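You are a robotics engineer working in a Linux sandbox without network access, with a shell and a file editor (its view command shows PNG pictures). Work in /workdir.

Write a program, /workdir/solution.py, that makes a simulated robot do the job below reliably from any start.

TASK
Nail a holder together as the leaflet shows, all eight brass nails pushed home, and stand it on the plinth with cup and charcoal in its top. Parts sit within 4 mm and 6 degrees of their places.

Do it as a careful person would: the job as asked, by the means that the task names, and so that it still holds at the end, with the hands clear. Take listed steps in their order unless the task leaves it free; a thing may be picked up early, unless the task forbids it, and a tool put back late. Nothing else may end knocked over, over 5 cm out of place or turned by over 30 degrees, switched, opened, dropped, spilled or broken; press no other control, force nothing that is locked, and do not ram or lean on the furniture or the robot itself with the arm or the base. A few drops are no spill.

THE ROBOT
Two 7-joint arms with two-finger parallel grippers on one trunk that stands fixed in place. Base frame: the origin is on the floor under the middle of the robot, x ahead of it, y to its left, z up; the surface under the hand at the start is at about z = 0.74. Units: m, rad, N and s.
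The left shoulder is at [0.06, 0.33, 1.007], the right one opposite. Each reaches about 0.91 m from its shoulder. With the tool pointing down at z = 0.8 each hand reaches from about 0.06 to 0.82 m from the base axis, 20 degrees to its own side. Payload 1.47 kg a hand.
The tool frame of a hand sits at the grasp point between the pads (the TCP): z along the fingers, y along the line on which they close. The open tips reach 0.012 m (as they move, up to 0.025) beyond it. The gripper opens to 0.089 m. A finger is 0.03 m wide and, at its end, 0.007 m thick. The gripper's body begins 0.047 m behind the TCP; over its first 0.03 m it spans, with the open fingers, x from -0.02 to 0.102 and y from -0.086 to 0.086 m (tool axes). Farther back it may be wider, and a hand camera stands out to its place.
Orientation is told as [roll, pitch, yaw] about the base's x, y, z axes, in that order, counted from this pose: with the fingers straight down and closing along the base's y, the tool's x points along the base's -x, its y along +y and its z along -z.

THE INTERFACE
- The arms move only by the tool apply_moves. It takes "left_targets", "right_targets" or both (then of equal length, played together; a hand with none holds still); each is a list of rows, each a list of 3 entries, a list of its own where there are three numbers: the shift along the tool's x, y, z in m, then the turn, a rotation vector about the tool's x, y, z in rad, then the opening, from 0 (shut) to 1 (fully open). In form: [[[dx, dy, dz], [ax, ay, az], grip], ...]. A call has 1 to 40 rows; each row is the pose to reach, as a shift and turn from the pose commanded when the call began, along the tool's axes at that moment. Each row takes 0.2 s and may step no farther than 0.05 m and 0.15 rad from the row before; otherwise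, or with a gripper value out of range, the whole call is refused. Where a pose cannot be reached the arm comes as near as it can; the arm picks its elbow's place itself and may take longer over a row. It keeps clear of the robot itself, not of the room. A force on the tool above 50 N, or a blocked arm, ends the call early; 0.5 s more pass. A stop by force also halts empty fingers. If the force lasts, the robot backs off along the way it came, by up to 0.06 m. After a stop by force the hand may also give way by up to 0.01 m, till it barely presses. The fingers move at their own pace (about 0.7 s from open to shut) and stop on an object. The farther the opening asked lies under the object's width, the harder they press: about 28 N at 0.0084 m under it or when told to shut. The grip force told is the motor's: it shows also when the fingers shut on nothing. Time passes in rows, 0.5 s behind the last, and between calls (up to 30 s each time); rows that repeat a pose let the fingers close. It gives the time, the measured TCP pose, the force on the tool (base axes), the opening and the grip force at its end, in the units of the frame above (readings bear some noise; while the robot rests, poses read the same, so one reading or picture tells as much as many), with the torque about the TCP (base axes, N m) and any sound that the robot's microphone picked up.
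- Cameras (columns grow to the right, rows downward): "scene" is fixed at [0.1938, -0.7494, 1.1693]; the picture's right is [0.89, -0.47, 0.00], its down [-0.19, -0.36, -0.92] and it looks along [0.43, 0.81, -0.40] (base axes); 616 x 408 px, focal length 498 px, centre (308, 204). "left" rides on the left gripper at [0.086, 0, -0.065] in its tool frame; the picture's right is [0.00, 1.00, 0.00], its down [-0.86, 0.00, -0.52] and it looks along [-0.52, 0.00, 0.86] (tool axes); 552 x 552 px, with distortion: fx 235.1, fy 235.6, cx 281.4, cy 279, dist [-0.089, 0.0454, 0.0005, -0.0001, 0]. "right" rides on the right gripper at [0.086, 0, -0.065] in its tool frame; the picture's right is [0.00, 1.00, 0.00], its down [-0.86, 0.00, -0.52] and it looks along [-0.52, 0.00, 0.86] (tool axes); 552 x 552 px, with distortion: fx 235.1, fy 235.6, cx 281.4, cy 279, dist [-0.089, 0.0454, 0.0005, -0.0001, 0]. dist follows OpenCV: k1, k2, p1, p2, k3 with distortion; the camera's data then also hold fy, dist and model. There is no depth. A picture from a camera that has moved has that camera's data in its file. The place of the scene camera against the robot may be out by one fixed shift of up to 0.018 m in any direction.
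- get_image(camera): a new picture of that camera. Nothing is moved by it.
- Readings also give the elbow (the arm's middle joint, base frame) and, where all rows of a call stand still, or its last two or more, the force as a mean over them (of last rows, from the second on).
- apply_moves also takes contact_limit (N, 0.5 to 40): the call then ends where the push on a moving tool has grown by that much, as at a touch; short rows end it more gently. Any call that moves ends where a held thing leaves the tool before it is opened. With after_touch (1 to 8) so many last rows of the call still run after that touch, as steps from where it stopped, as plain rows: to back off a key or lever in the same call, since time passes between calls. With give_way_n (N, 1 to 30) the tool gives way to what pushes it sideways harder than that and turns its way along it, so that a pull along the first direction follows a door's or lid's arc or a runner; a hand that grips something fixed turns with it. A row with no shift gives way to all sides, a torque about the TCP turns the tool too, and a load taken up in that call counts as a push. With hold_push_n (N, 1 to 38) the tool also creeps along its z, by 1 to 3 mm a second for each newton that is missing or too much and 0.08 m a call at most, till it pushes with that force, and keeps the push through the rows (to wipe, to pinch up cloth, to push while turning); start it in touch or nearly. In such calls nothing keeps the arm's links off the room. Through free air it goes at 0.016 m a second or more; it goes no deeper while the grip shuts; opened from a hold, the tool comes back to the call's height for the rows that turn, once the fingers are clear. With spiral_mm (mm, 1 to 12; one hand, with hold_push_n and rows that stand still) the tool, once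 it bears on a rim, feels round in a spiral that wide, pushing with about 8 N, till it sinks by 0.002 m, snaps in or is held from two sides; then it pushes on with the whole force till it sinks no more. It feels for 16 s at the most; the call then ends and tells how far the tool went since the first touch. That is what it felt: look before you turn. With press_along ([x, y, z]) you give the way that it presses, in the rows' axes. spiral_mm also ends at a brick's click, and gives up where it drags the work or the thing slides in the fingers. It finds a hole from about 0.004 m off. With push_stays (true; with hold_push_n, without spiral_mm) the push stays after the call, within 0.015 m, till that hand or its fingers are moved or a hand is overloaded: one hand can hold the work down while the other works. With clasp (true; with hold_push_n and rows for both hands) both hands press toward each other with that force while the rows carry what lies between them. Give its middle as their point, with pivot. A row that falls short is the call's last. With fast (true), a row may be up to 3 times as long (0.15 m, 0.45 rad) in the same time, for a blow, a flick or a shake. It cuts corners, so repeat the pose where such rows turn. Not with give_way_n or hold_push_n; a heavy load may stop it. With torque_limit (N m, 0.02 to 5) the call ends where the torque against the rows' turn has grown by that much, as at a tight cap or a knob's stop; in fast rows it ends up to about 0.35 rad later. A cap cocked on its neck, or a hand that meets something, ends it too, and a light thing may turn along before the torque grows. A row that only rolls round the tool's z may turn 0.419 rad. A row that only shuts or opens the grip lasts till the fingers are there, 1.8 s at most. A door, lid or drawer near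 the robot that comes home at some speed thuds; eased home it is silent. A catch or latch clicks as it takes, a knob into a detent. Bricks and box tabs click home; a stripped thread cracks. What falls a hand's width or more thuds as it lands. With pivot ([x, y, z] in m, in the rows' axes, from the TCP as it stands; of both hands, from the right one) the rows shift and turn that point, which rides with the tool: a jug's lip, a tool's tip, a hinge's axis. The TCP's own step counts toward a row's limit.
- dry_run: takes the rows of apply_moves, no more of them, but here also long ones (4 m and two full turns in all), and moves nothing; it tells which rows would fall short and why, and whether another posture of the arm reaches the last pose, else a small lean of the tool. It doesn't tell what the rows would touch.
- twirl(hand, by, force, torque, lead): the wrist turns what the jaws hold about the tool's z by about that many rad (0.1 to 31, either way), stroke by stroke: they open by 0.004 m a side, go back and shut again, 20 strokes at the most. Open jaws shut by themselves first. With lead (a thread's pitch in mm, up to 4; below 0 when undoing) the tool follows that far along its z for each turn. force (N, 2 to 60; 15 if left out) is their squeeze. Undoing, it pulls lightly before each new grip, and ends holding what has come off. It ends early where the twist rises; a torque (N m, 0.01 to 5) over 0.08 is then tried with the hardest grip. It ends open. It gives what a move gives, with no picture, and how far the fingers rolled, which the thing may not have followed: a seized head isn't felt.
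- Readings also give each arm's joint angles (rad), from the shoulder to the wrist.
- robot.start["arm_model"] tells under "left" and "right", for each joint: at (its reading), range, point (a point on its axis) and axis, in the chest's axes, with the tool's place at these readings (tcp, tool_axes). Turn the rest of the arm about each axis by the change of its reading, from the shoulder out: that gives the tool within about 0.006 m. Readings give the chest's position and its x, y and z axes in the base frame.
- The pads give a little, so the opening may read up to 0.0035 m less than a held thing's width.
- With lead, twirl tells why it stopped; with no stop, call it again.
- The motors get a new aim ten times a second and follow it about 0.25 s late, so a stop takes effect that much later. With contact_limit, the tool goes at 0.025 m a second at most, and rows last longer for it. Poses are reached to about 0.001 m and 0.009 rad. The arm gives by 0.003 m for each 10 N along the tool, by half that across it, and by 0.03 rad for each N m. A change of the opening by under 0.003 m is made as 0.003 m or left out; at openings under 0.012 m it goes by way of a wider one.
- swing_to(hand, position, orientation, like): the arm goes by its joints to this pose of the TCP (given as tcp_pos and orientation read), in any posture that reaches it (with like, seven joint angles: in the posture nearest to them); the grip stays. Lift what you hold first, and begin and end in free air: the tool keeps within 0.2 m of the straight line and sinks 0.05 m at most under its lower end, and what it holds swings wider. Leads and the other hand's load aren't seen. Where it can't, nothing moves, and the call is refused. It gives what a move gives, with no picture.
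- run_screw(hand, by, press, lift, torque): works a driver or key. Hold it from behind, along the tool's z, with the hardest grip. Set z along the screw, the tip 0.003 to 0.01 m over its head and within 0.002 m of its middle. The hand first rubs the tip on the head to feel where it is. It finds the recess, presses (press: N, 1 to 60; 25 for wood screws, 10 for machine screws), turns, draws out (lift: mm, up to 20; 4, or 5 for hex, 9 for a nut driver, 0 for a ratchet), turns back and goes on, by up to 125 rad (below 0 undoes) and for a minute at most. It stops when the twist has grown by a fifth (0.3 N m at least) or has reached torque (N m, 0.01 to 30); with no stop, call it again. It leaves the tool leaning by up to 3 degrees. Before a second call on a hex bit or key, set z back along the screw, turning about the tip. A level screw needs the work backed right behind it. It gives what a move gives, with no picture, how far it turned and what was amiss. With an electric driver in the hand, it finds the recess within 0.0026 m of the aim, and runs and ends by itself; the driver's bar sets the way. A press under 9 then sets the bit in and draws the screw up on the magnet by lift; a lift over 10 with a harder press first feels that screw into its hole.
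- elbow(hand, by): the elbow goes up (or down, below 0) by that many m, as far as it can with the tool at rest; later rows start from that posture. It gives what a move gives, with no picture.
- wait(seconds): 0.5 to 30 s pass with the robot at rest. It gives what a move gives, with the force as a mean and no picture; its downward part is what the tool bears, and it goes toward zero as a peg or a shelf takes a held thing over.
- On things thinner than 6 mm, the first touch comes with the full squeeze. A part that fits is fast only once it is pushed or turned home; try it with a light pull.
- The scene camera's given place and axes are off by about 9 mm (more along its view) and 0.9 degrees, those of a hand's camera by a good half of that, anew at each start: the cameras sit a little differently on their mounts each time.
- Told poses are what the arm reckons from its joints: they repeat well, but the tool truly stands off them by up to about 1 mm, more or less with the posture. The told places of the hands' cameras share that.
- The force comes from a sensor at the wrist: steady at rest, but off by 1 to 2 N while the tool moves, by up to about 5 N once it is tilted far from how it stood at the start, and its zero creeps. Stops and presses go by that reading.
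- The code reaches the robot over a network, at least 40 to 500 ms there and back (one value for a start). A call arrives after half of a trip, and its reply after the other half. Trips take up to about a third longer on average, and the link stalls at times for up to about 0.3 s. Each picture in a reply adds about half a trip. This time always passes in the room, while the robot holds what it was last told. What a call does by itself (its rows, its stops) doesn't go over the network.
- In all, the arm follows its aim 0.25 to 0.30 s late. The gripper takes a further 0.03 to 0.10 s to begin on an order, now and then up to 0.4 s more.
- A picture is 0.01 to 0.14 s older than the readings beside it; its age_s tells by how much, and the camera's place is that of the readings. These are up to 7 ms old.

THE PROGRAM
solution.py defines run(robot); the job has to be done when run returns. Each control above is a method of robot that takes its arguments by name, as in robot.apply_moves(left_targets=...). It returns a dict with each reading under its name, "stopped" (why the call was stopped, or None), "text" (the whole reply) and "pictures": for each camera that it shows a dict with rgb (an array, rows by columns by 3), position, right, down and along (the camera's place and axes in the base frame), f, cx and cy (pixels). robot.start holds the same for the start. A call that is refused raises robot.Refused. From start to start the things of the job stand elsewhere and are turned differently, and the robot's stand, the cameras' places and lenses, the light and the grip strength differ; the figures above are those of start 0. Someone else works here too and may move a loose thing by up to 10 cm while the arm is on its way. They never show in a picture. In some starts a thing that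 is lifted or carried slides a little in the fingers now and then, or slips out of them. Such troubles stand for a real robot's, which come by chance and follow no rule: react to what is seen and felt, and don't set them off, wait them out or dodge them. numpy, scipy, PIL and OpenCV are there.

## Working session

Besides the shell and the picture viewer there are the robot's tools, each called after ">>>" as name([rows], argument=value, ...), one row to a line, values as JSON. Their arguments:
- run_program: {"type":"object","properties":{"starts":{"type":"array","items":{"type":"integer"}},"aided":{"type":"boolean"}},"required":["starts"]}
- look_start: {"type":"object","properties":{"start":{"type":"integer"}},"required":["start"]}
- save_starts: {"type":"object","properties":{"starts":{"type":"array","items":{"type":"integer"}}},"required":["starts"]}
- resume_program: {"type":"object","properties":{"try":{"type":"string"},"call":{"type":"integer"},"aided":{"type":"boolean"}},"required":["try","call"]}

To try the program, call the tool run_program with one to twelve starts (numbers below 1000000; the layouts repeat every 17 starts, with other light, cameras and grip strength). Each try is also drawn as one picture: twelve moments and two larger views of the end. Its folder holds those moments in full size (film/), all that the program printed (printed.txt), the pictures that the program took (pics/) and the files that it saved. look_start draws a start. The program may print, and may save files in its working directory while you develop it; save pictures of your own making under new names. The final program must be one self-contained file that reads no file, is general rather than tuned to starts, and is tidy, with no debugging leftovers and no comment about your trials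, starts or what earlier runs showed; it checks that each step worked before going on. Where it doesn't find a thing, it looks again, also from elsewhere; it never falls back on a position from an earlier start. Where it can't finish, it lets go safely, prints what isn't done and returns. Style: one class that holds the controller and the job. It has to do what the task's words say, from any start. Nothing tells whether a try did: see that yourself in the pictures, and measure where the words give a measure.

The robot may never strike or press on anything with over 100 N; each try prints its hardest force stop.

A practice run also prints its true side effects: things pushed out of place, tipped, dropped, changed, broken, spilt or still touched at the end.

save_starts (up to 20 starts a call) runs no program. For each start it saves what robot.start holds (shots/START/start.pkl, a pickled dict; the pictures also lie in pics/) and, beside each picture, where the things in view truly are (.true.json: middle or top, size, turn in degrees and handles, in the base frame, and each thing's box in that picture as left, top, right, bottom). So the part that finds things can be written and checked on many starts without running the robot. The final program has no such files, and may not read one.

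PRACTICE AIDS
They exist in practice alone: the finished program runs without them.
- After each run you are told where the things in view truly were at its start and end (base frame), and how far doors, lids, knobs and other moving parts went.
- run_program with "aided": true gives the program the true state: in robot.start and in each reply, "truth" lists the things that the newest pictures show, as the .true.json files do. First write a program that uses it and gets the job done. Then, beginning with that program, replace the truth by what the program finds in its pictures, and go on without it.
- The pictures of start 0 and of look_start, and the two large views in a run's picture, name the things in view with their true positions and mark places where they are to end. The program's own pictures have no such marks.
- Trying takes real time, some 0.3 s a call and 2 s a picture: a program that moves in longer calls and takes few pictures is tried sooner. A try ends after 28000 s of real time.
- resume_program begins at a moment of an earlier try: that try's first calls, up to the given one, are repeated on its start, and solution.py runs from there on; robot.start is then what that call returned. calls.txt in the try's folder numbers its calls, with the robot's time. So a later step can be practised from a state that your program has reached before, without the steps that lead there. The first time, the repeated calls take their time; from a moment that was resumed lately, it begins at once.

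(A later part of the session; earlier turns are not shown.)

```bash
cd /workdir && cat src/d_view.py src/e_fallen.py
```

```text
# Pictures. A view holds a picture, its lens, the poses of tool and camera, and the solids of the other hand.

def project(view, points, camera=None):
    camera = view.camera if camera is None else camera
    local = (points - camera[:3, 3]) @ camera[:3, :3]
    depth = np.maximum(local[..., 2], 1e-4)
    x, y = np.clip(local[..., 0] / depth, -3, 3), np.clip(local[..., 1] / depth, -3, 3)
    k1, k2, p1, p2, k3 = view.dist
    r = np.minimum(x * x + y * y, view.widest)
    gain = 1 + r * (k1 + r * (k2 + r * k3))
    bent = np.stack([x * gain + 2 * p1 * x * y + p2 * (r + 2 * x * x), y * gain + p1 * (r + 2 * y * y) + 2 * p2 * x * y], -1)
    return bent * view.focal + view.centre


def sample(image, pixels):
    flat = pixels.reshape(len(pixels), -1, 2).astype(np.float32)
    return cv2.remap(image, flat, None, cv2.INTER_LINEAR).reshape(pixels.shape[:-1] + image.shape[2:])


def free_of_hand(view, margin):
    """The pixels that the hand itself doesn't cover."""
    free = np.zeros(view.rgb.shape[:2], np.float32)
    free[4:-4, 4:-4] = 1
    grid = np.stack(np.meshgrid(np.arange(0, free.shape[1], 4), np.arange(0, free.shape[0], 4)), -1) + 1.5
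    eye = view.camera[:3, 3]
    covered = hidden(eye, eye + 0.3 * rays_of(view, grid), solids_at(hand_shape(view.width, margin), view.tool))
    covered = cv2.resize(covered.reshape(grid.shape[:2]).astype(np.float32), free.shape[::-1])
    return free * (covered < 0.3)


def rays_of(view, pixels):
    lens = np.array([[view.focal[0], 0, view.centre[0]], [0, view.focal[1], view.centre[1]], [0, 0, 1]])
    flat = cv2.undistortPointsIter(np.reshape(pixels, (-1, 1, 2)).astype(float), lens, view.dist, None, None, (3, 20, 1e-4))
    return unit(np.c_[flat[:, 0], np.ones(len(flat))] @ view.camera[:3, :3].T)


def in_sight(view, points, solids=()):
    if not len(points):
        return np.zeros(0, bool)
    seen = sample(view.free, project(view, points)) > 0.99
    seen[seen] = ~hidden(view.camera[:3, 3], points[seen], list(solids) + view.partner)
    return seen


def visible_edges(view, samples, pose, solids):
    points = carry(pose, samples.points)
    facing = dot(samples.faces @ pose[:3, :3].T, unit(view.camera[:3, 3] - points)[:, None])
    index = np.flatnonzero(facing.max(1) > 0.12)
    return index[in_sight(view, points[index], solids)]


def find_edges(view, points, along, reach):
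    """For points on model edges: the nearby picture edge, the measure across it, and its strength from 0 to 1.

    The unit of length is a pixel or, close by, 0.6 mm.
    """
    pixels = project(view, points)
    scale = np.maximum(0.6 * MM * view.focal[0] / norm(points - view.camera[:3, 3]), 1)[:, None]
    tangent = unit(project(view, points + along * MM) - pixels) * scale
    across = tangent[:, ::-1] * [1, -1]
    steps = np.arange(-reach - 1, reach + 1.1, 0.5)
    line = pixels[:, None] + steps[:, None] * across[:, None]
    profile = sum(sample(view.tone, line + k * tangent[:, None]) for k in (-1.5, -0.5, 0.5, 1.5)) / 4
    slope = norm(profile[:, 2:] - profile[:, :-2])
    before, here, after, steps = slope[:, :-2], slope[:, 1:-1], slope[:, 2:], steps[2:-2]
    merit = np.sqrt(here) * (here >= before) * (here > after) * np.exp(-(steps / reach) ** 2)
    rows, best = np.arange(len(pixels)), merit.argmax(1)
    before, here, after = before[rows, best], here[rows, best], after[rows, best]
    offset = steps[best] + np.clip(0.25 * (after - before) / np.maximum(2 * here - before - after, 1e-6), -0.25, 0.25)
    strength = np.clip((here - 0.015) / 0.06, 0, 1) * (merit[rows, best] > 0)
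    return pixels + offset[:, None] * across, across / scale ** 2, strength


def solve(misfit, weights, spread, tolerance, start):
    """Robust least squares for small changes that are expected within their spread."""
    change = start.copy()
    base = misfit(change)
    slopes = np.stack([(misfit(change + step) - base) / 1e-5 for step in 1e-5 * np.eye(len(change))], 1)
    prior = np.diag(1 / np.square(spread))
    for _ in range(6):
        trust = weights / (1 + ((base + slopes @ (change - start)) / tolerance) ** 2) ** 2
        change = start - np.linalg.solve(slopes.T @ (slopes * trust[:, None]) + prior, slopes.T @ (base * trust) + prior @ start)
    return change


def nudge(change):
    return shift(*change[:3]) @ turn(*change[3:6])


def nudged(pose, change, frame=None):
    """A pose shifted along a frame's axes and turned about them; without one, the base axes at the pose's own origin."""
    frame = shift(*pose[:3, 3]) if frame is None else frame
    return frame @ nudge(change) @ inverse(frame) @ pose


def told_camera(picture):
    told = np.eye(4)
    told[:3, :3] = Rotation.from_matrix(np.transpose([picture["right"], picture["down"], picture["along"]])).as_matrix()
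    return placed(told, picture["position"])


def make_view(picture, mount, correction, width, margin):
    rgb = np.asarray(picture["rgb"], np.float32)
    told = told_camera(picture)
    view = SimpleNamespace(rgb=rgb, tone=cv2.GaussianBlur(np.sqrt(rgb + 8) / 5, (0, 0), 0.6), width=width, partner=[],
                           told=told, camera=told @ correction, tool=told @ inverse(mount),
                           dist=np.array(picture.get("dist", np.zeros(5)), float),
                           focal=np.array([picture["f"], picture.get("fy", picture["f"])]),
                           centre=np.array([picture["cx"], picture["cy"]]) - 0.5)
    view.widest = 1.3 * np.sum((view.centre / view.focal) ** 2)
    view.free = free_of_hand(view, margin)
    return view


def fit_pose(views, shape, pose, spread, around=(), reaches=(5, 3, 2, 1.5), frame=None, calibrate=False):
    """Lays a shape's edges on those in the views.

    The spread says how far the pose may move and turn in the frame. Gives the pose, the share
    of the edges that agree, and (when calibrating) what is to be added to the cameras' poses.
    """
    samples = edge_samples(shape, 2 * MM)
    spread = np.maximum(np.r_[spread, [5 * MM] * 3 + [0.01] * 3] if calibrate else spread, 1e-7) * 0.3
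    change, agreement = np.zeros(len(spread)), 0.0

    def camera(view, c):
        return view.camera @ nudge(c[6:]) if calibrate else view.camera

    def misfit(c):
        points = carry(nudged(pose, c, frame), samples.points)
        return np.concatenate([dot(project(v, points[i], camera(v, c)) - at, across) for v, i, at, across, _ in found])

    for reach in reaches:
        now, found = nudged(pose, change, frame), []
        for view in views:
            trial = SimpleNamespace(**{**vars(view), "camera": camera(view, change)})
            index = visible_edges(trial, samples, now, solids_at(shape, now) + list(around))
            if len(index):
                found.append((view, index) + find_edges(trial, carry(now, samples.points[index]),
                                                        samples.along[index] @ now[:3, :3].T, reach))
        if sum(len(f[1]) for f in found) < 20:
            return pose, 0.0, np.eye(4)
        strength = np.concatenate([f[4] for f in found])
        change = solve(misfit, strength, spread, 0.6 * reach, change)
        agreement = np.mean(strength * np.exp(-misfit(change) ** 2))
    return nudged(pose, change, frame), agreement, nudge(change[6:]) if calibrate else np.eye(4)


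def ground_grid(low, high, cell):
    return np.stack(np.meshgrid(np.arange(low[0], high[0], cell), np.arange(low[1], high[1], cell)), -1)


def at_height(grid, z):
    return np.concatenate([grid, np.full(grid.shape[:-1] + (1,), z)], -1)


def grain_at(views, grid, z):
    """How the pictures' edges run on a level plane: doubled directions, at most 1 long."""
    total, count = np.zeros(grid.shape, np.float32), np.zeros(grid.shape[:2], np.float32)
    for view in views:
        pixels = project(view, at_height(grid, z))
        plan = cv2.GaussianBlur(sample(view.tone, pixels), (0, 0), 0.7)
        gx, gy = cv2.Sobel(plan, -1, 1, 0) / 8, cv2.Sobel(plan, -1, 0, 1) / 8
        xx, yy, xy = dot(gx, gx), dot(gy, gy), dot(gx, gy)
        weight = cv2.erode(sample(view.free, pixels), np.ones((5, 5))) / (1 + (norm(at_height(grid, z) - view.camera[:3, 3]) / 0.4) ** 4)
        total += np.dstack([xx - yy, 2 * xy]) * (weight / (xx + yy + 0.002))[..., None]
        count += weight
    return total / (count[..., None] + 0.05)


def search(views, shape, rest, low, high, yaws, count, cell=2.5 * MM):
    """The likeliest poses of a shape that lies as in rest, anywhere between two corners and at any of the yaws."""
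    lying = moved(shape, rest)
    samples = edge_samples(lying, 2 * cell)
    upper = (samples.faces[:, :, 2].max(1) > 0.45) & ~hidden(np.array([0, 0, 50.0]), samples.points, lying.solids)
    points, along = samples.points[upper], samples.along[upper]
    size = int(norm(points[:, :2]).max() / cell) + 2
    grid = ground_grid(np.asarray(low[:2]) - size * cell, np.asarray(high[:2]) + size * cell, cell)
    levels = np.round(points[:, 2] / (1.6 * cell))
    grain = {level: grain_at(views, grid, points[levels == level, 2].mean()).transpose(2, 0, 1).copy() for level in set(levels)}
    rows, columns = grid.shape[0] - 2 * size, grid.shape[1] - 2 * size
    scores = np.zeros((len(yaws), rows, columns), np.float32)
    for score, yaw in zip(scores, yaws):
        cells = np.round(carry(turn(z=yaw), points)[:, :2] / cell).astype(int) + size
        for (i, j), level, angle in zip(cells, levels, 2 * (np.arctan2(along[:, 1], along[:, 0]) + yaw)):
            window = grain[level][:, j:j + rows, i:i + columns]
            score -= cv2.addWeighted(window[0], np.cos(angle), window[1], np.sin(angle), 0)
    poses = []
    for _ in range(count):
        k, j, i = np.unravel_index(scores.argmax(), scores.shape)
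        poses.append((scores[k, j, i] / len(points), shift(*grid[j + size, i + size]) @ turn(z=yaws[k]) @ rest))
        scores[abs(wrap(yaws - yaws[k])) < 0.5, max(j - 6, 0):j + 7, max(i - 6, 0):i + 7] = -np.inf
    return poses


def jig_in(view, guess, far, yaws):
    """The jig's pose as one view shows it, and how well it agrees."""
    found = [hit for up in np.arange(-18, 19, 6) * MM
             for hit in search([view], JIG, shift(z=guess[2, 3] + up), guess[:3, 3] - far, guess[:3, 3] + far,
                               heading(guess) + yaws, 1, 3 * MM)]
    fits = [fit_pose([view], JIG, pose, [0.02] * 3 + [0.03] * 3, reaches=(7, 5, 4, 3, 2, 1.5))[:2]
            for _, pose in sorted(found, key=lambda hit: -hit[0])[:3]]
    return max(fits, key=lambda fit: fit[1])


def calibrated(views, jig):
    """From one hand's views at several yaws: the jig's pose, their agreement, and how the camera sits off its told pose."""
    fits = [(view,) + jig_in(view, jig, 0.036, np.arange(-2, 3) * DEG) for view in views]
    fits = [(view.told, inverse(view.camera) @ pose) for view, pose, agreement in fits if agreement > 0.8 * max(f[2] for f in fits)]
    corners = JIG.corners[::8]

    def misfit(c):
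        return np.ravel([carry(told @ nudge(c[6:]) @ seen, corners) - carry(nudged(jig, c), corners) for told, seen in fits]) / MM

    change = np.zeros(12)
    for tolerance in (20, 2):
        change = solve(misfit, 0.1, np.r_[0.02, 0.02, 1e-6, 1e-6, 1e-6, 0.03, [8 * MM] * 3, [0.01] * 3], tolerance, change)
    for view in views:
        view.camera = view.told @ nudge(change[6:])
    jig, agreement, more = fit_pose(views, JIG, nudged(jig, change), [0.01, 0.01, 0, 0, 0, 0.02], calibrate=True)
    return jig, agreement, nudge(change[6:]) @ more


# Fallen things in pictures. They may lie in any way, so their edges are first found in space.

def edge_planes(view, items):
    """For each pixel, the normal of the plane through the eye and the edge there, at most 1 long. Known edges are left out."""
    gx, gy = cv2.Sobel(view.tone, -1, 1, 0) / 8, cv2.Sobel(view.tone, -1, 0, 1) / 8
    xx, yy, xy = (cv2.GaussianBlur(dot(a, b), (0, 0), 0.8) for a, b in ((gx, gx), (gy, gy), (gx, gy)))
    angle = np.arctan2(2 * xy, xx - yy) / 2
    strength = view.free * np.hypot(xx - yy, 2 * xy) / (cv2.dilate(xx + yy, np.ones((5, 5))) + 0.001)
    for item in items:
        samples = edge_samples(item.shape, max(item.size / 300, MM))
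        for pixel in project(view, carry(item.pose, samples.points[visible_edges(view, samples, item.pose, solids_of(items))])):
            cv2.circle(strength, pixel.round().astype(int).tolist(), 2, 0, -1)
    pixels = ground_grid((0, 0), angle.shape[::-1], 1)
    normals = unit(np.cross(rays_of(view, pixels), rays_of(view, pixels + np.dstack([-np.sin(angle), np.cos(angle)]))))
    return (normals.reshape(angle.shape + (3,)) * np.sqrt(strength)[..., None]).astype(np.float32)


def edge_cloud(views, planes, items, low, high):
    """Points in free air at which the views agree on an edge, and the directions of these edges."""
    cloud = []
    for z in TABLE_TOP + np.arange(4, 190, 3) * MM:
        points = at_height(ground_grid(low, high, 2 * MM), z)
        normals = np.stack([sample(image, project(view, points)) / (1 + (norm(points - view.camera[:3, 3])[..., None] / 0.4) ** 8)
                            for view, image in zip(views, planes)], 2)
        votes = dot(normals, normals).sum(2)
        points, normals, votes = points[votes > 1.5], normals[votes > 1.5], votes[votes > 1.5]
        spread, axes = np.linalg.eigh(normals.transpose(0, 2, 1) @ normals)
        cloud.append(np.c_[points, axes[:, :, 0], votes - 100 * spread[:, 0]][gaps(points, items) > 3 * MM])
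    cloud = np.vstack(cloud)
    cloud = cloud[np.argsort(-cloud[:, 6])[:2000]]
    return cloud[:, :3], cloud[:, 3:6]


def air_at(points, items):
    """How far points are from the things, below 0 inside them. The stands have slots and count as hollow."""
    return np.minimum(gaps(points, [item for item in items if item.name not in STANDS]), gaps(points, items).clip(0))


def poses_from(rotations, positions):
    poses = np.tile(np.eye(4), (len(positions), 1, 1))
    poses[:, :3, :3], poses[:, :3, 3] = rotations, positions
    return poses


def frames_on(points, directions, count, chance):
    """Poses on edges chosen by chance, with x along the edge."""
    pick = chance.integers(len(points), size=count)
    x = directions[pick] * chance.choice((-1, 1), (count, 1))
    y = unit(np.cross(x, chance.normal(size=(count, 3))))
    return poses_from(np.stack([x, y, np.cross(x, y)], 2), points[pick])


def search_fallen(views, shape, items, low, high, chance):
    """The likeliest poses of a shape that lies in any way among the known things, between two corners."""
    planes = [edge_planes(view, items) for view in views]
    maps = [distance_transform_edt(norm(image) < 0.75, return_indices=True) for image in planes]
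    maps = [np.dstack([unit(image)[tuple(index)] * view.free[..., None], distance]).astype(np.float32)
            for view, image, (distance, index) in zip(views, planes, maps)]
    cloud, samples = edge_cloud(views, planes, items, low, high), edge_samples(shape)
    if not len(cloud[0]):
        return []
    few, cell = np.linspace(0, len(samples.points) - 1, 90).astype(int), 5 * MM
    grid = np.array([at_height(ground_grid(low, high, cell), TABLE_TOP + z) for z in np.arange(-0.03, 0.2, cell)])
    air = air_at(grid, items)

    def merits(poses, blur):
        turned, total, weights = poses[:, :3, :3].transpose(0, 2, 1), 0, 0.5
        points, along = samples.points[few] @ turned + poses[:, None, :3, 3], samples.along[few] @ turned
        for view, image in zip(views, maps):
            edge, toward = sample(image, project(view, points)), view.camera[:3, 3] - poses[:, :3, 3]
            facing = (samples.faces[few] @ (turned @ toward[..., None])[..., 0].T).max(1).T > 0
            miss = (edge[..., 3] / blur) ** 2 + (dot(edge[..., :3], along) / (0.1 + 0.02 * blur)) ** 2
            weight = norm(edge[..., :3]) / (1 + (norm(toward)[:, None] / 0.35) ** 8)
            total, weights = total + (weight * facing * np.exp(-miss)).mean(1), weights + weight.mean(1)
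        lowest = map_coordinates(air, (points - grid[0, 0, 0]).T[::-1] / cell, order=1, mode="nearest").min(0)
        return total / weights / (1 + (lowest / MM / (blur + 3)) ** 4)

    def best_of(poses, merit, count):
        rivals = ((cdist(poses[:, :3, 3], poses[:, :3, 3]) < 15 * MM) & (merit > merit[:, None])).sum(1)
        return poses[np.argsort(-merit * 0.95 ** rivals)[:count]]

    batches = (frames_on(*cloud, 4000, chance) @ np.linalg.inv(frames_on(samples.points, samples.along, 4000, chance)) for _ in range(20))
    kept = np.vstack([poses[np.argsort(-merits(poses, 7))[:60]] for poses in batches])
    kept = best_of(kept, merits(kept, 7), 360)
    for blur in (7, 6, 5, 5, 4, 4, 3, 3, 2.5, 2.5, 2, 2):
        steps = (chance.normal(0, blur * MM / 2, (len(kept), 30, 6)) * np.linspace(0, 1.4, 30)[:, None]).reshape(-1, 6)
        turns = Rotation.from_rotvec(1.5 * steps[:, 3:] / norm(shape.corners).mean()).as_matrix()
        poses = np.repeat(kept, 30, 0) @ poses_from(turns, steps[:, :3])
        merit = merits(poses, blur).reshape(-1, 30)
        kept = best_of(poses[30 * np.arange(len(kept)) + merit.argmax(1)], merit.max(1), int(0.8 * len(kept)))
    return list(kept)


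def weighed_fit(views, shape, pose, spread, items, trust):
    """A fitted pose and its merit, which is low if the shape is mostly hidden, floats or sticks in something."""
    around, samples = solids_of(items), edge_samples(shape, 5 * MM)
    pose, agreement, _ = fit_pose(views, shape, pose, spread, around, (4, 3, 2, 1.5))
    seen, unscreened = (sum(len(visible_edges(view, samples, pose, solids_at(shape, pose) + screens)) for view in views)
                        for screens in (around, []))
    lowest = air_at(carry(pose, np.vstack([shape.corners, samples.points, 0.7 * shape.corners + 0.3 * shape.corners.mean(0)])), items).min()
    twin = any(item.shape is shape and norm(item.pose[:3, 3] - pose[:3, 3]) < 5 * MM for item in items)
    return pose, 0 if twin else trust * agreement * (seen / (unscreened + 1)) ** 0.3 / (1 + (lowest / (6 * MM)) ** 4)
```

```bash
cd /workdir && cat src/e_nail.py src/e_ways.py
```

```text
# Nails in pictures.

def yellowness(tone):
    return (tone[..., 1] - tone[..., 2]) / (tone[..., 1] + 0.3)


def surface(grid, solids):
    """The points of a grid, let down onto the table or onto the solids."""
    points = at_height(grid, TABLE_TOP)
    for planes in solids:
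        roofs = planes[planes[:, 2] > 0.01]
        tops = np.dstack([grid, ((-grid @ roofs[:, :2].T - roofs[:, 3]) / roofs[:, 2]).min(-1)])
        higher = (gap_to(tops, [planes]) < 0.1 * MM) & (tops[..., 2] > points[..., 2])
        points[higher] = tops[higher]
    return points


def brass_spots(views, solids, low, high):
    """Places where the pictures agree on something small and yellow, the plainest first."""
    points = surface(ground_grid(low, high, 1.5 * MM), [planes for planes in solids if planes[:, 2].max() > 0.99]) + (0, 0, HEAD_RADIUS)
    maps, spots = [], []
    for view in views:
        yellow = cv2.morphologyEx(cv2.GaussianBlur(yellowness(view.tone), (0, 0), 0.8), cv2.MORPH_TOPHAT, np.ones((17, 17)))
        maps.append(cv2.dilate(yellow, np.ones((3, 3))))
        plan = cv2.GaussianBlur(sample(yellow * view.free, project(view, points)), (0, 0), 1.5)
        peaks = points[(plan > 0.05) & (plan == cv2.dilate(plan, np.ones((13, 13)))) & (norm(points - view.camera[:3, 3]) < 0.45)]
        spots.append(peaks[in_sight(view, peaks, solids)])
    spots = np.vstack(spots)
    if not len(spots):
        return []
    weights = np.array([in_sight(view, spots, solids) / (1 + (norm(spots - view.camera[:3, 3]) / 0.35) ** 6) for view in views])
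    values = np.array([sample(yellow, project(view, spots)) for view, yellow in zip(views, maps)])
    plain = ((weights * np.sqrt(values)).sum(0) / (weights.sum(0) + 0.1)) ** 2
    found = []
    for i in np.argsort(-plain):
        if plain[i] > 0.03 and all(norm(spots[i] - spot) > 12 * MM for _, spot in found):
            found.append((plain[i], spots[i]))
    return found


def brass_at(view, point):
    """Whether a view is much yellower at a point than round it."""
    yellow = yellowness(view.tone)
    return np.median(sample(yellow, project(view, point + AROUND / 8))) > np.median(sample(yellow, project(view, point + AROUND))) + 0.05


def patch_of(view, points, radius, solids=()):
    """The rays and colours of the pixels that look at the space round some points, past the hands and clear of the solids."""
    eye, centre = view.camera[:3, 3], points.mean(0)
    distance = norm(centre - eye)
    if unit(centre - eye) @ view.camera[:3, 2] < 0.55:
        return None
    half = int(2 * (radius + norm(points - centre).max()) / distance * view.focal[0]) + 2
    pixels = (ground_grid((-half, -half), (half, half), 1) + project(view, centre).round()).reshape(-1, 2).astype(int)
    pixels = pixels[((pixels >= 0) & (pixels < view.free.shape[::-1])).all(1)]
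    if len(pixels) < 100:
        return None
    rays = rays_of(view, pixels)
    depths = rays @ (points - eye).T
    misses = dot(points - eye, points - eye) - depths ** 2
    ends = eye + rays * np.take_along_axis(depths, misses.argmin(1)[:, None], 1)
    keep = misses.min(1) < radius ** 2
    keep[keep] = ~(hidden(eye, ends[keep], view.partner + solids_at(hand_shape(view.width), view.tool))
                   | hidden(eye, (ends + radius * rays)[keep], solids))
    if keep.sum() < 100:
        return None
    colours = view.tone[pixels[keep, 1], pixels[keep, 0]]
    return SimpleNamespace(eye=eye, rays=rays[keep], blur=0.4 * distance / view.focal[0], yellow=yellowness(colours),
                           colours=orth(colours - colours.mean(0), 1e-4))


def nail_cover(patch, pose, blur):
    """How much of each pixel a nail covers, scaled to mean 0 and length 1."""
    balls = carry(pose, NAIL_BALLS[:, :3]) - patch.eye
    outside = (np.sqrt(np.maximum(dot(balls, balls) - (patch.rays @ balls.T) ** 2, 0)) - NAIL_BALLS[:, 3]).min(1)
    cover = -np.tanh(outside / (2 * np.hypot(patch.blur, blur)))
    return unit(cover - cover.mean())


def likeness(patches, pose, blur=0.0):
    """How well a nail at the pose goes with pixels that are yellow and of a colour of their own, up to 1."""
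    def match(patch):
        cover = nail_cover(patch, pose, blur)
        return np.sqrt(max(cover @ unit(patch.yellow - patch.yellow.mean()), 0) * norm(cover @ patch.colours))

    return np.average([match(patch) for patch in patches], weights=[len(patch.rays) for patch in patches])


def fit_nail(patches, guesses, spread, frame=None):
    """Lays a nail on the patches, from the best of the guesses. Gives its pose and its likeness."""
    patches = [patch for patch in patches if patch]
    if not patches:
        return guesses[0], 0.0
    pose, change = max(guesses, key=lambda guess: likeness(patches, guess, 0.6 * MM)), np.zeros(6)

    def misfit(c):
        covers = [nail_cover(p, nudged(pose, c, frame), blur) for p in patches]
        return np.concatenate([(cover - p.colours @ (cover @ p.colours)) * len(cover) ** 0.5 for p, cover in zip(patches, covers)])

    for blur in np.array([1, 1, 0.6, 0.6, 0.3, 0.3, 0, 0, 0, 0]) * MM:
        change = solve(misfit, 0.1, np.maximum(spread, 1e-7), 10, change)
    pose = nudged(pose, change, frame)
    return pose, likeness(patches, pose)


def patches_at(views, spot, solids):
    """The sharpest patches round a spot, without the things that stand up beside it."""
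    ground = (0, 0, -1, spot[2] - HEAD_RADIUS + 3 * MM)
    screens = [np.vstack([planes, ground]) for planes in grown(solids, 2 * MM) if gap_to(spot[None] - (0, 0, 6 * MM), [planes])[0] > 0]
    patches = [patch_of(view, spot[None], 26 * MM, screens) for view in views if in_sight(view, spot[None], solids)[0]]
    return sorted(filter(None, patches), key=lambda patch: patch.blur)[:4]


def resting_nail(views, spot, solids, rests):
    """The pose and the likeness of a nail that rests at a spot in about one of the given ways."""
    return fit_nail(patches_at(views, spot, solids), [shift(*spot) @ rest for rest in rests], [0.01, 0.01, 0, 0, 0, 0.5])


def small_and_yellow(view):
    """A view in which only what is small and yellow stands out."""
    yellow = cv2.morphologyEx(yellowness(view.tone), cv2.MORPH_TOPHAT, cv2.getStructuringElement(cv2.MORPH_ELLIPSE, (19, 19)))
    return SimpleNamespace(**{**vars(view), "tone": 0.7 - yellow[..., None] * (0, 0, 1)})


def fallen_nail(views, spot, solids, chance):
    """The same for a nail that may also stand on its head or lean on something. What is pale counts for less."""
    def any_way(position, count):
        return [placed(turn_between([0, 0, 1], direction), position) for direction in unit(chance.normal(size=(count, 3)))]

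    views, free = [small_and_yellow(view) for view in views], [0.01] * 3 + [0.7] * 3
    patches = patches_at(views, spot + (0, 0, 6 * MM), solids)
    fits = [resting_nail(views, spot, solids, rests) for rests in (LYING_NAILS, UPRIGHT_NAILS)]
    starts = [[pose] for pose, _ in fits] + [[any_way(position, 1)[0] for position in chance.normal(spot, 5 * MM, (400, 3))]]
    first, _ = max((fit_nail(patches, guesses, free) for guesses in starts), key=lambda fit: fit[1])
    for guesses in ([first], any_way(first[:3, 3], 400)):
        pose, like = fit_nail(patches, guesses, free)
        shank = carry(pose, np.linspace(0.4 * NAIL_POINT, NAIL_POINT, 5))
        fits.append((pose, (like - 0.07) * (abs(min(gap_to(shank, solids).min(), shank[:, 2].min() - TABLE_TOP)) < 5 * MM)))
    pose, like = max(fits, key=lambda fit: fit[1])
    yellow = max([patch.yellow[np.argsort(nail_cover(patch, pose, 0))[-60:]].mean() for patch in patches], default=0)
    return pose, like * min(yellow / 0.2, 1)


def hole_in(view, mouth):
    """Where a view shows a hole on the surface of a mouth's pose, and how dark it is."""
    grid = at_height(ground_grid((-8 * MM, -8 * MM), (8 * MM, 8 * MM), 0.1 * MM), 0)
    light = sample(view.tone, project(view, carry(mouth, grid)))[..., :2].mean(-1)
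    dark = cv2.morphologyEx(light, cv2.MORPH_BLACKHAT, cv2.getStructuringElement(cv2.MORPH_ELLIPSE, (47, 47)))
    dark = np.where(norm(grid) < 4 * MM, cv2.GaussianBlur(dark, (0, 0), 7), 0)
    return carry(mouth, grid.reshape(-1, 3)[dark.argmax()]), dark.max() / light.max()


# Ways to hold the things. A grip has the tool's pose in the thing's frame, the width held with its play,
# the openings to come and to leave with, and how far above its place the fingers keep the thing.

def grips_at(frame, width, opening, leans=(0,), cost=0.0, strain=3.0, release=None, rise=0):
    """Grips whose finger tips go as deep as a frame's origin, along its z, and close along its y."""
    grips = []
    for lean, half_turn in itertools.product(np.array(leans) * DEG, (0, np.pi)):
        back = (11 * abs(np.sin(lean)) - 4 * (1 - np.cos(lean))) * MM
        tool = frame @ shift(z=-back) @ turn(y=lean) @ turn(z=half_turn) @ shift(z=-tip_reach(width * MM))
        grips.append(SimpleNamespace(tool=tool, width=width * MM, play=(0.6 + width / 16) * MM, rise=at_mm(z=rise),
                                     opening=min(opening * MM, WIDE_OPEN), release=min((release or opening) * MM, WIDE_OPEN),
                                     cost=cost + strain * abs(lean)))
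    return grips


def both_ways(*angles):
    return [0] + [side * angle for angle in angles for side in (-1, 1)]


def edge_grips(place, depth):
    """On the faces of a side panel, over its upper edge."""
    return [grip for x in (0, -20, -35) for grip in
            grips_at(place @ at_mm(x, 0, half_depth(x) - depth) @ DOWN, THICK, 24, both_ways(10, 20, 30), -x / 25)]


def face_panel_grips():
    return grips_at(at_mm(-24, 0, 1.2 - THICK / 2) @ DOWN, 2 * half_width(-9), 89, both_ways(5, 10), strain=12)


def body_grips(place):
    """Across the holder, from over a keyhole panel."""
    return grips_at(place @ at_mm(-26, 0, half_depth(-26) + THICK - 26) @ DOWN, 2 * half_width(-11), 89, both_ways(10, 20, 30))


def wall_grips():
    """On a wall of the holder, from its wide end."""
    walls = SIDE_PLACES + [side @ FACE_PLACE @ ON_EDGE for side in (np.eye(4), OVER)]
    return [grip for wall in walls for grip in grips_at(wall @ at_mm(40) @ turn(y=-90 * DEG), THICK, 22, both_ways(10, 20, 30))]


def cup_grips():
    return (grips_at(at_mm(z=33) @ DOWN, 71, 86, both_ways(8, 14, 20), 4, release=77, rise=9) +
            grips_at(at_mm(z=27) @ turn(z=90 * DEG) @ DOWN, 84, 89, both_ways(8, 16)))


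def grips_round(spans, beyond):
    """From all sides on each (frame, width), closing along the frame's y, with the tips so many mm beyond its origin."""
    return [grip for (frame, width), angle in itertools.product(spans, np.arange(16) * np.pi / 8)
            for grip in grips_at(frame @ turn(y=angle) @ at_mm(z=beyond), width, width + 13, cost=3 + 30 * abs(frame[0, 3]))]


def panel_grips(half, xs, place=np.eye(4)):
    """All round a panel that lies in the x-z plane of its place: on its faces, and across it at each x."""
    faces = [at_mm(x, 0, side * (half(x) - 10)) for x in (-50, -15, 15, 50) for side in (-1, 1)] + [at_mm(-55), at_mm(55)]
    return (grips_round([(place @ frame, THICK) for frame in faces], 8) +
            grips_round([(place @ at_mm(x) @ ON_EDGE, 2 * half(x + 12)) for x in xs], 2.6))


def tube_grips(depth):
    """All round the trough or the holder: across its width, and across its depth, which is so much more than a side panel's."""
    return grips_round([(at_mm(-26, 0, z), 2 * half_width(-13)) for z in (-18, 18)] +
                       [(at_mm(x, y, THICK - depth / 2) @ ON_EDGE, 2 * half_depth(x + 13) + depth) for x in (-25, 10) for y in (-32, 32)], 10)


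def shank_grips():
    """On the shank of a nail that lies level, with the head standing out."""
    return [grip for roll in np.array(both_ways(5)) * DEG for grip in
            grips_at(turn(z=roll) @ at_mm(3.7 - 11 * abs(roll), 0, 22.5) @ turn(y=90 * DEG), 2, 8, cost=8 * abs(roll))]


def head_grips():
    """On a nail's head from behind."""
    return [grip for lean in both_ways(8, 16, 24) for grip in
            grips_at(turn(z=90 * DEG) @ at_mm(z=4.5 + 11 * abs(np.sin(lean * DEG))), 9, 16, [lean], strain=6)]


def point_grips():
    """On a nail's shank from its point, with the leading corner of the fingers."""
    return [grip for lean in np.array(both_ways(20, 40)) * DEG for grip in
            grips_at(at_mm(z=12) @ DOWN @ turn(y=lean) @ at_mm(9 * np.sign(lean), 0, 3 - 2 * abs(lean)), 2, 14, cost=1)]


def rim_grips():
    """From above on the head of a lying nail, best with the leading corner of the fingers, which may close in any direction."""
    spots = [(lean, 11.5, lean / 20) for lean in (0, 6, 12, 20, 30)] + [(0, 13.5, 2), (-2.5, 13, 3), (-4, 8, 4), (0, 6, 1), (-5, 0, 3), (5, 0, 3)]
    grips = []
    for skew, (lean, aside, cost) in itertools.product(np.arange(-180, 180, 10) * DEG, spots):
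        slant = abs(np.sin(skew))
        aside = min(aside, 13.5 - 7 * slant)
        point = np.sin(skew) * min(20, (17.5 - aside) / max(np.cos(skew), 0.1))
        low, high = min(point, -4.7), max(point, 4.7)
        frame = turn(z=-90 * DEG) @ turn(x=skew) @ turn(y=(90 + lean) * DEG) @ at_mm(aside, (low + high) / 2, 3.2)
        for grip in grips_at(frame, 9, high - low + 6, cost=2 + cost + 4 * slant + 8 * slant ** 4):
            grip.width, grip.play = np.array((9.5, 2.5) if slant < 0.6 else (13, 10)) * MM
            grips.append(grip)
    return grips


def kind_of(shape, rest=np.eye(4), period=360, flips=False, grips=(), more=(), first=(), between=()):
    """A kind of thing: how it rests, after how many degrees it looks the same, and whether it does so when turned over.

    It has its usual grips and more for when these won't do. Others only serve to pick it up or to pass it on.
    """
    twins = [turn(z=yaw * DEG) @ side for yaw in range(0, 180, period) for side in (np.eye(4), OVER)[:1 + flips]]
    return SimpleNamespace(shape=shape, rest=rest, yaws=np.arange(0, period, 4) * DEG, twins=twins, grips=grips,
                           last=[*grips, *more], between=between, all_grips=[*grips, *more, *between, *first])


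KINDS = {
    "leaflet": kind_of(LEAFLET),
    "nail block": kind_of(NAIL_BLOCK, period=180),
    "plinth": kind_of(PLINTH, period=180),
    "cup": kind_of(CUP, period=180, grips=cup_grips(), more=grips_round([(at_mm(z=26), 70), (at_mm(z=14) @ turn(z=90 * DEG), 53)], 7)),
    "charcoal": kind_of(CHARCOAL, CHARCOAL_REST, 20, True, grips_at(DOWN, 33, 44, both_ways(8, 14, 19), release=36, rise=13),
                        grips_round([(np.eye(4), 33), (at_mm(10) @ ON_EDGE, 16)], 3)),
    "side panel": kind_of(SIDE_PANEL, SIDE_REST, 360, True, edge_grips(np.eye(4), 19), panel_grips(half_depth, (-45, 0, 45))),
    "keyhole panel": kind_of(FACE_PANEL, FACE_REST, 360, True, face_panel_grips(), panel_grips(half_width, (-55, -18), ON_EDGE)),
    "nail": kind_of(NAIL, period=90, grips=head_grips() + shank_grips(), first=rim_grips(), between=point_grips()),
    "fallen nail": kind_of(NAIL, period=15, grips=head_grips(), first=rim_grips(), between=point_grips()),
    "trough": kind_of(TROUGH, grips=body_grips(np.eye(4)) + [g for place in SIDE_PLACES for g in edge_grips(place @ OVER, 25)],
                      more=tube_grips(THICK)),
    "holder": kind_of(HOLDER, grips=body_grips(np.eye(4)) + body_grips(OVER) + wall_grips(), more=tube_grips(2 * THICK)),
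}

# How far a fit may move a pose along and about the base axes, or for a held thing the tool's axes.
LYING = [0.01, 0.01, 0.001, 0.002, 0.002, 0.1]
LOOSE = [0.01, 0.01, 0.01, 0.1, 0.1, 0.1]
PINCHED = [0.01, 0.001, 0.01, 0.005, 0.15, 0.02]
SPANNED = [0.01, 0.002, 0.01, 0.005, 0.15, 0.1]
TURNED = [0.01, 0.003, 0.01, 0.02, 0.8, 0.05]
SLIGHT = [0.003, 0.003, 0.003, 0.003, 0.003, 0.006]
SEATED = [0.002, 0.002, 0.002, 0.02, 0.02, 0.02]

# The first looks over the table: hand, place from the jig's middle, distance and yaw.
SURVEY = [(RIGHT, -0.1, -0.33, 0.25, 0), (RIGHT, 0.11, -0.36, 0.25, 180), (RIGHT, 0, -0.3, 0.25, 90),
          (LEFT, -0.1, 0.02, 0.26, 0), (LEFT, 0, 0, 0.25, 90), (LEFT, -0.04, 0.04, 0.25, 180), (LEFT, 0, 0.05, 0.25, 270),
          (LEFT, -0.04, 0.3, 0.27, 270), (LEFT, -0.04, 0.33, 0.29, 180),
          (RIGHT, -0.04, -0.15, 0.25, 90), (RIGHT, -0.11, -0.08, 0.25, 180), (RIGHT, -0.11, -0.12, 0.25, 290)]
```

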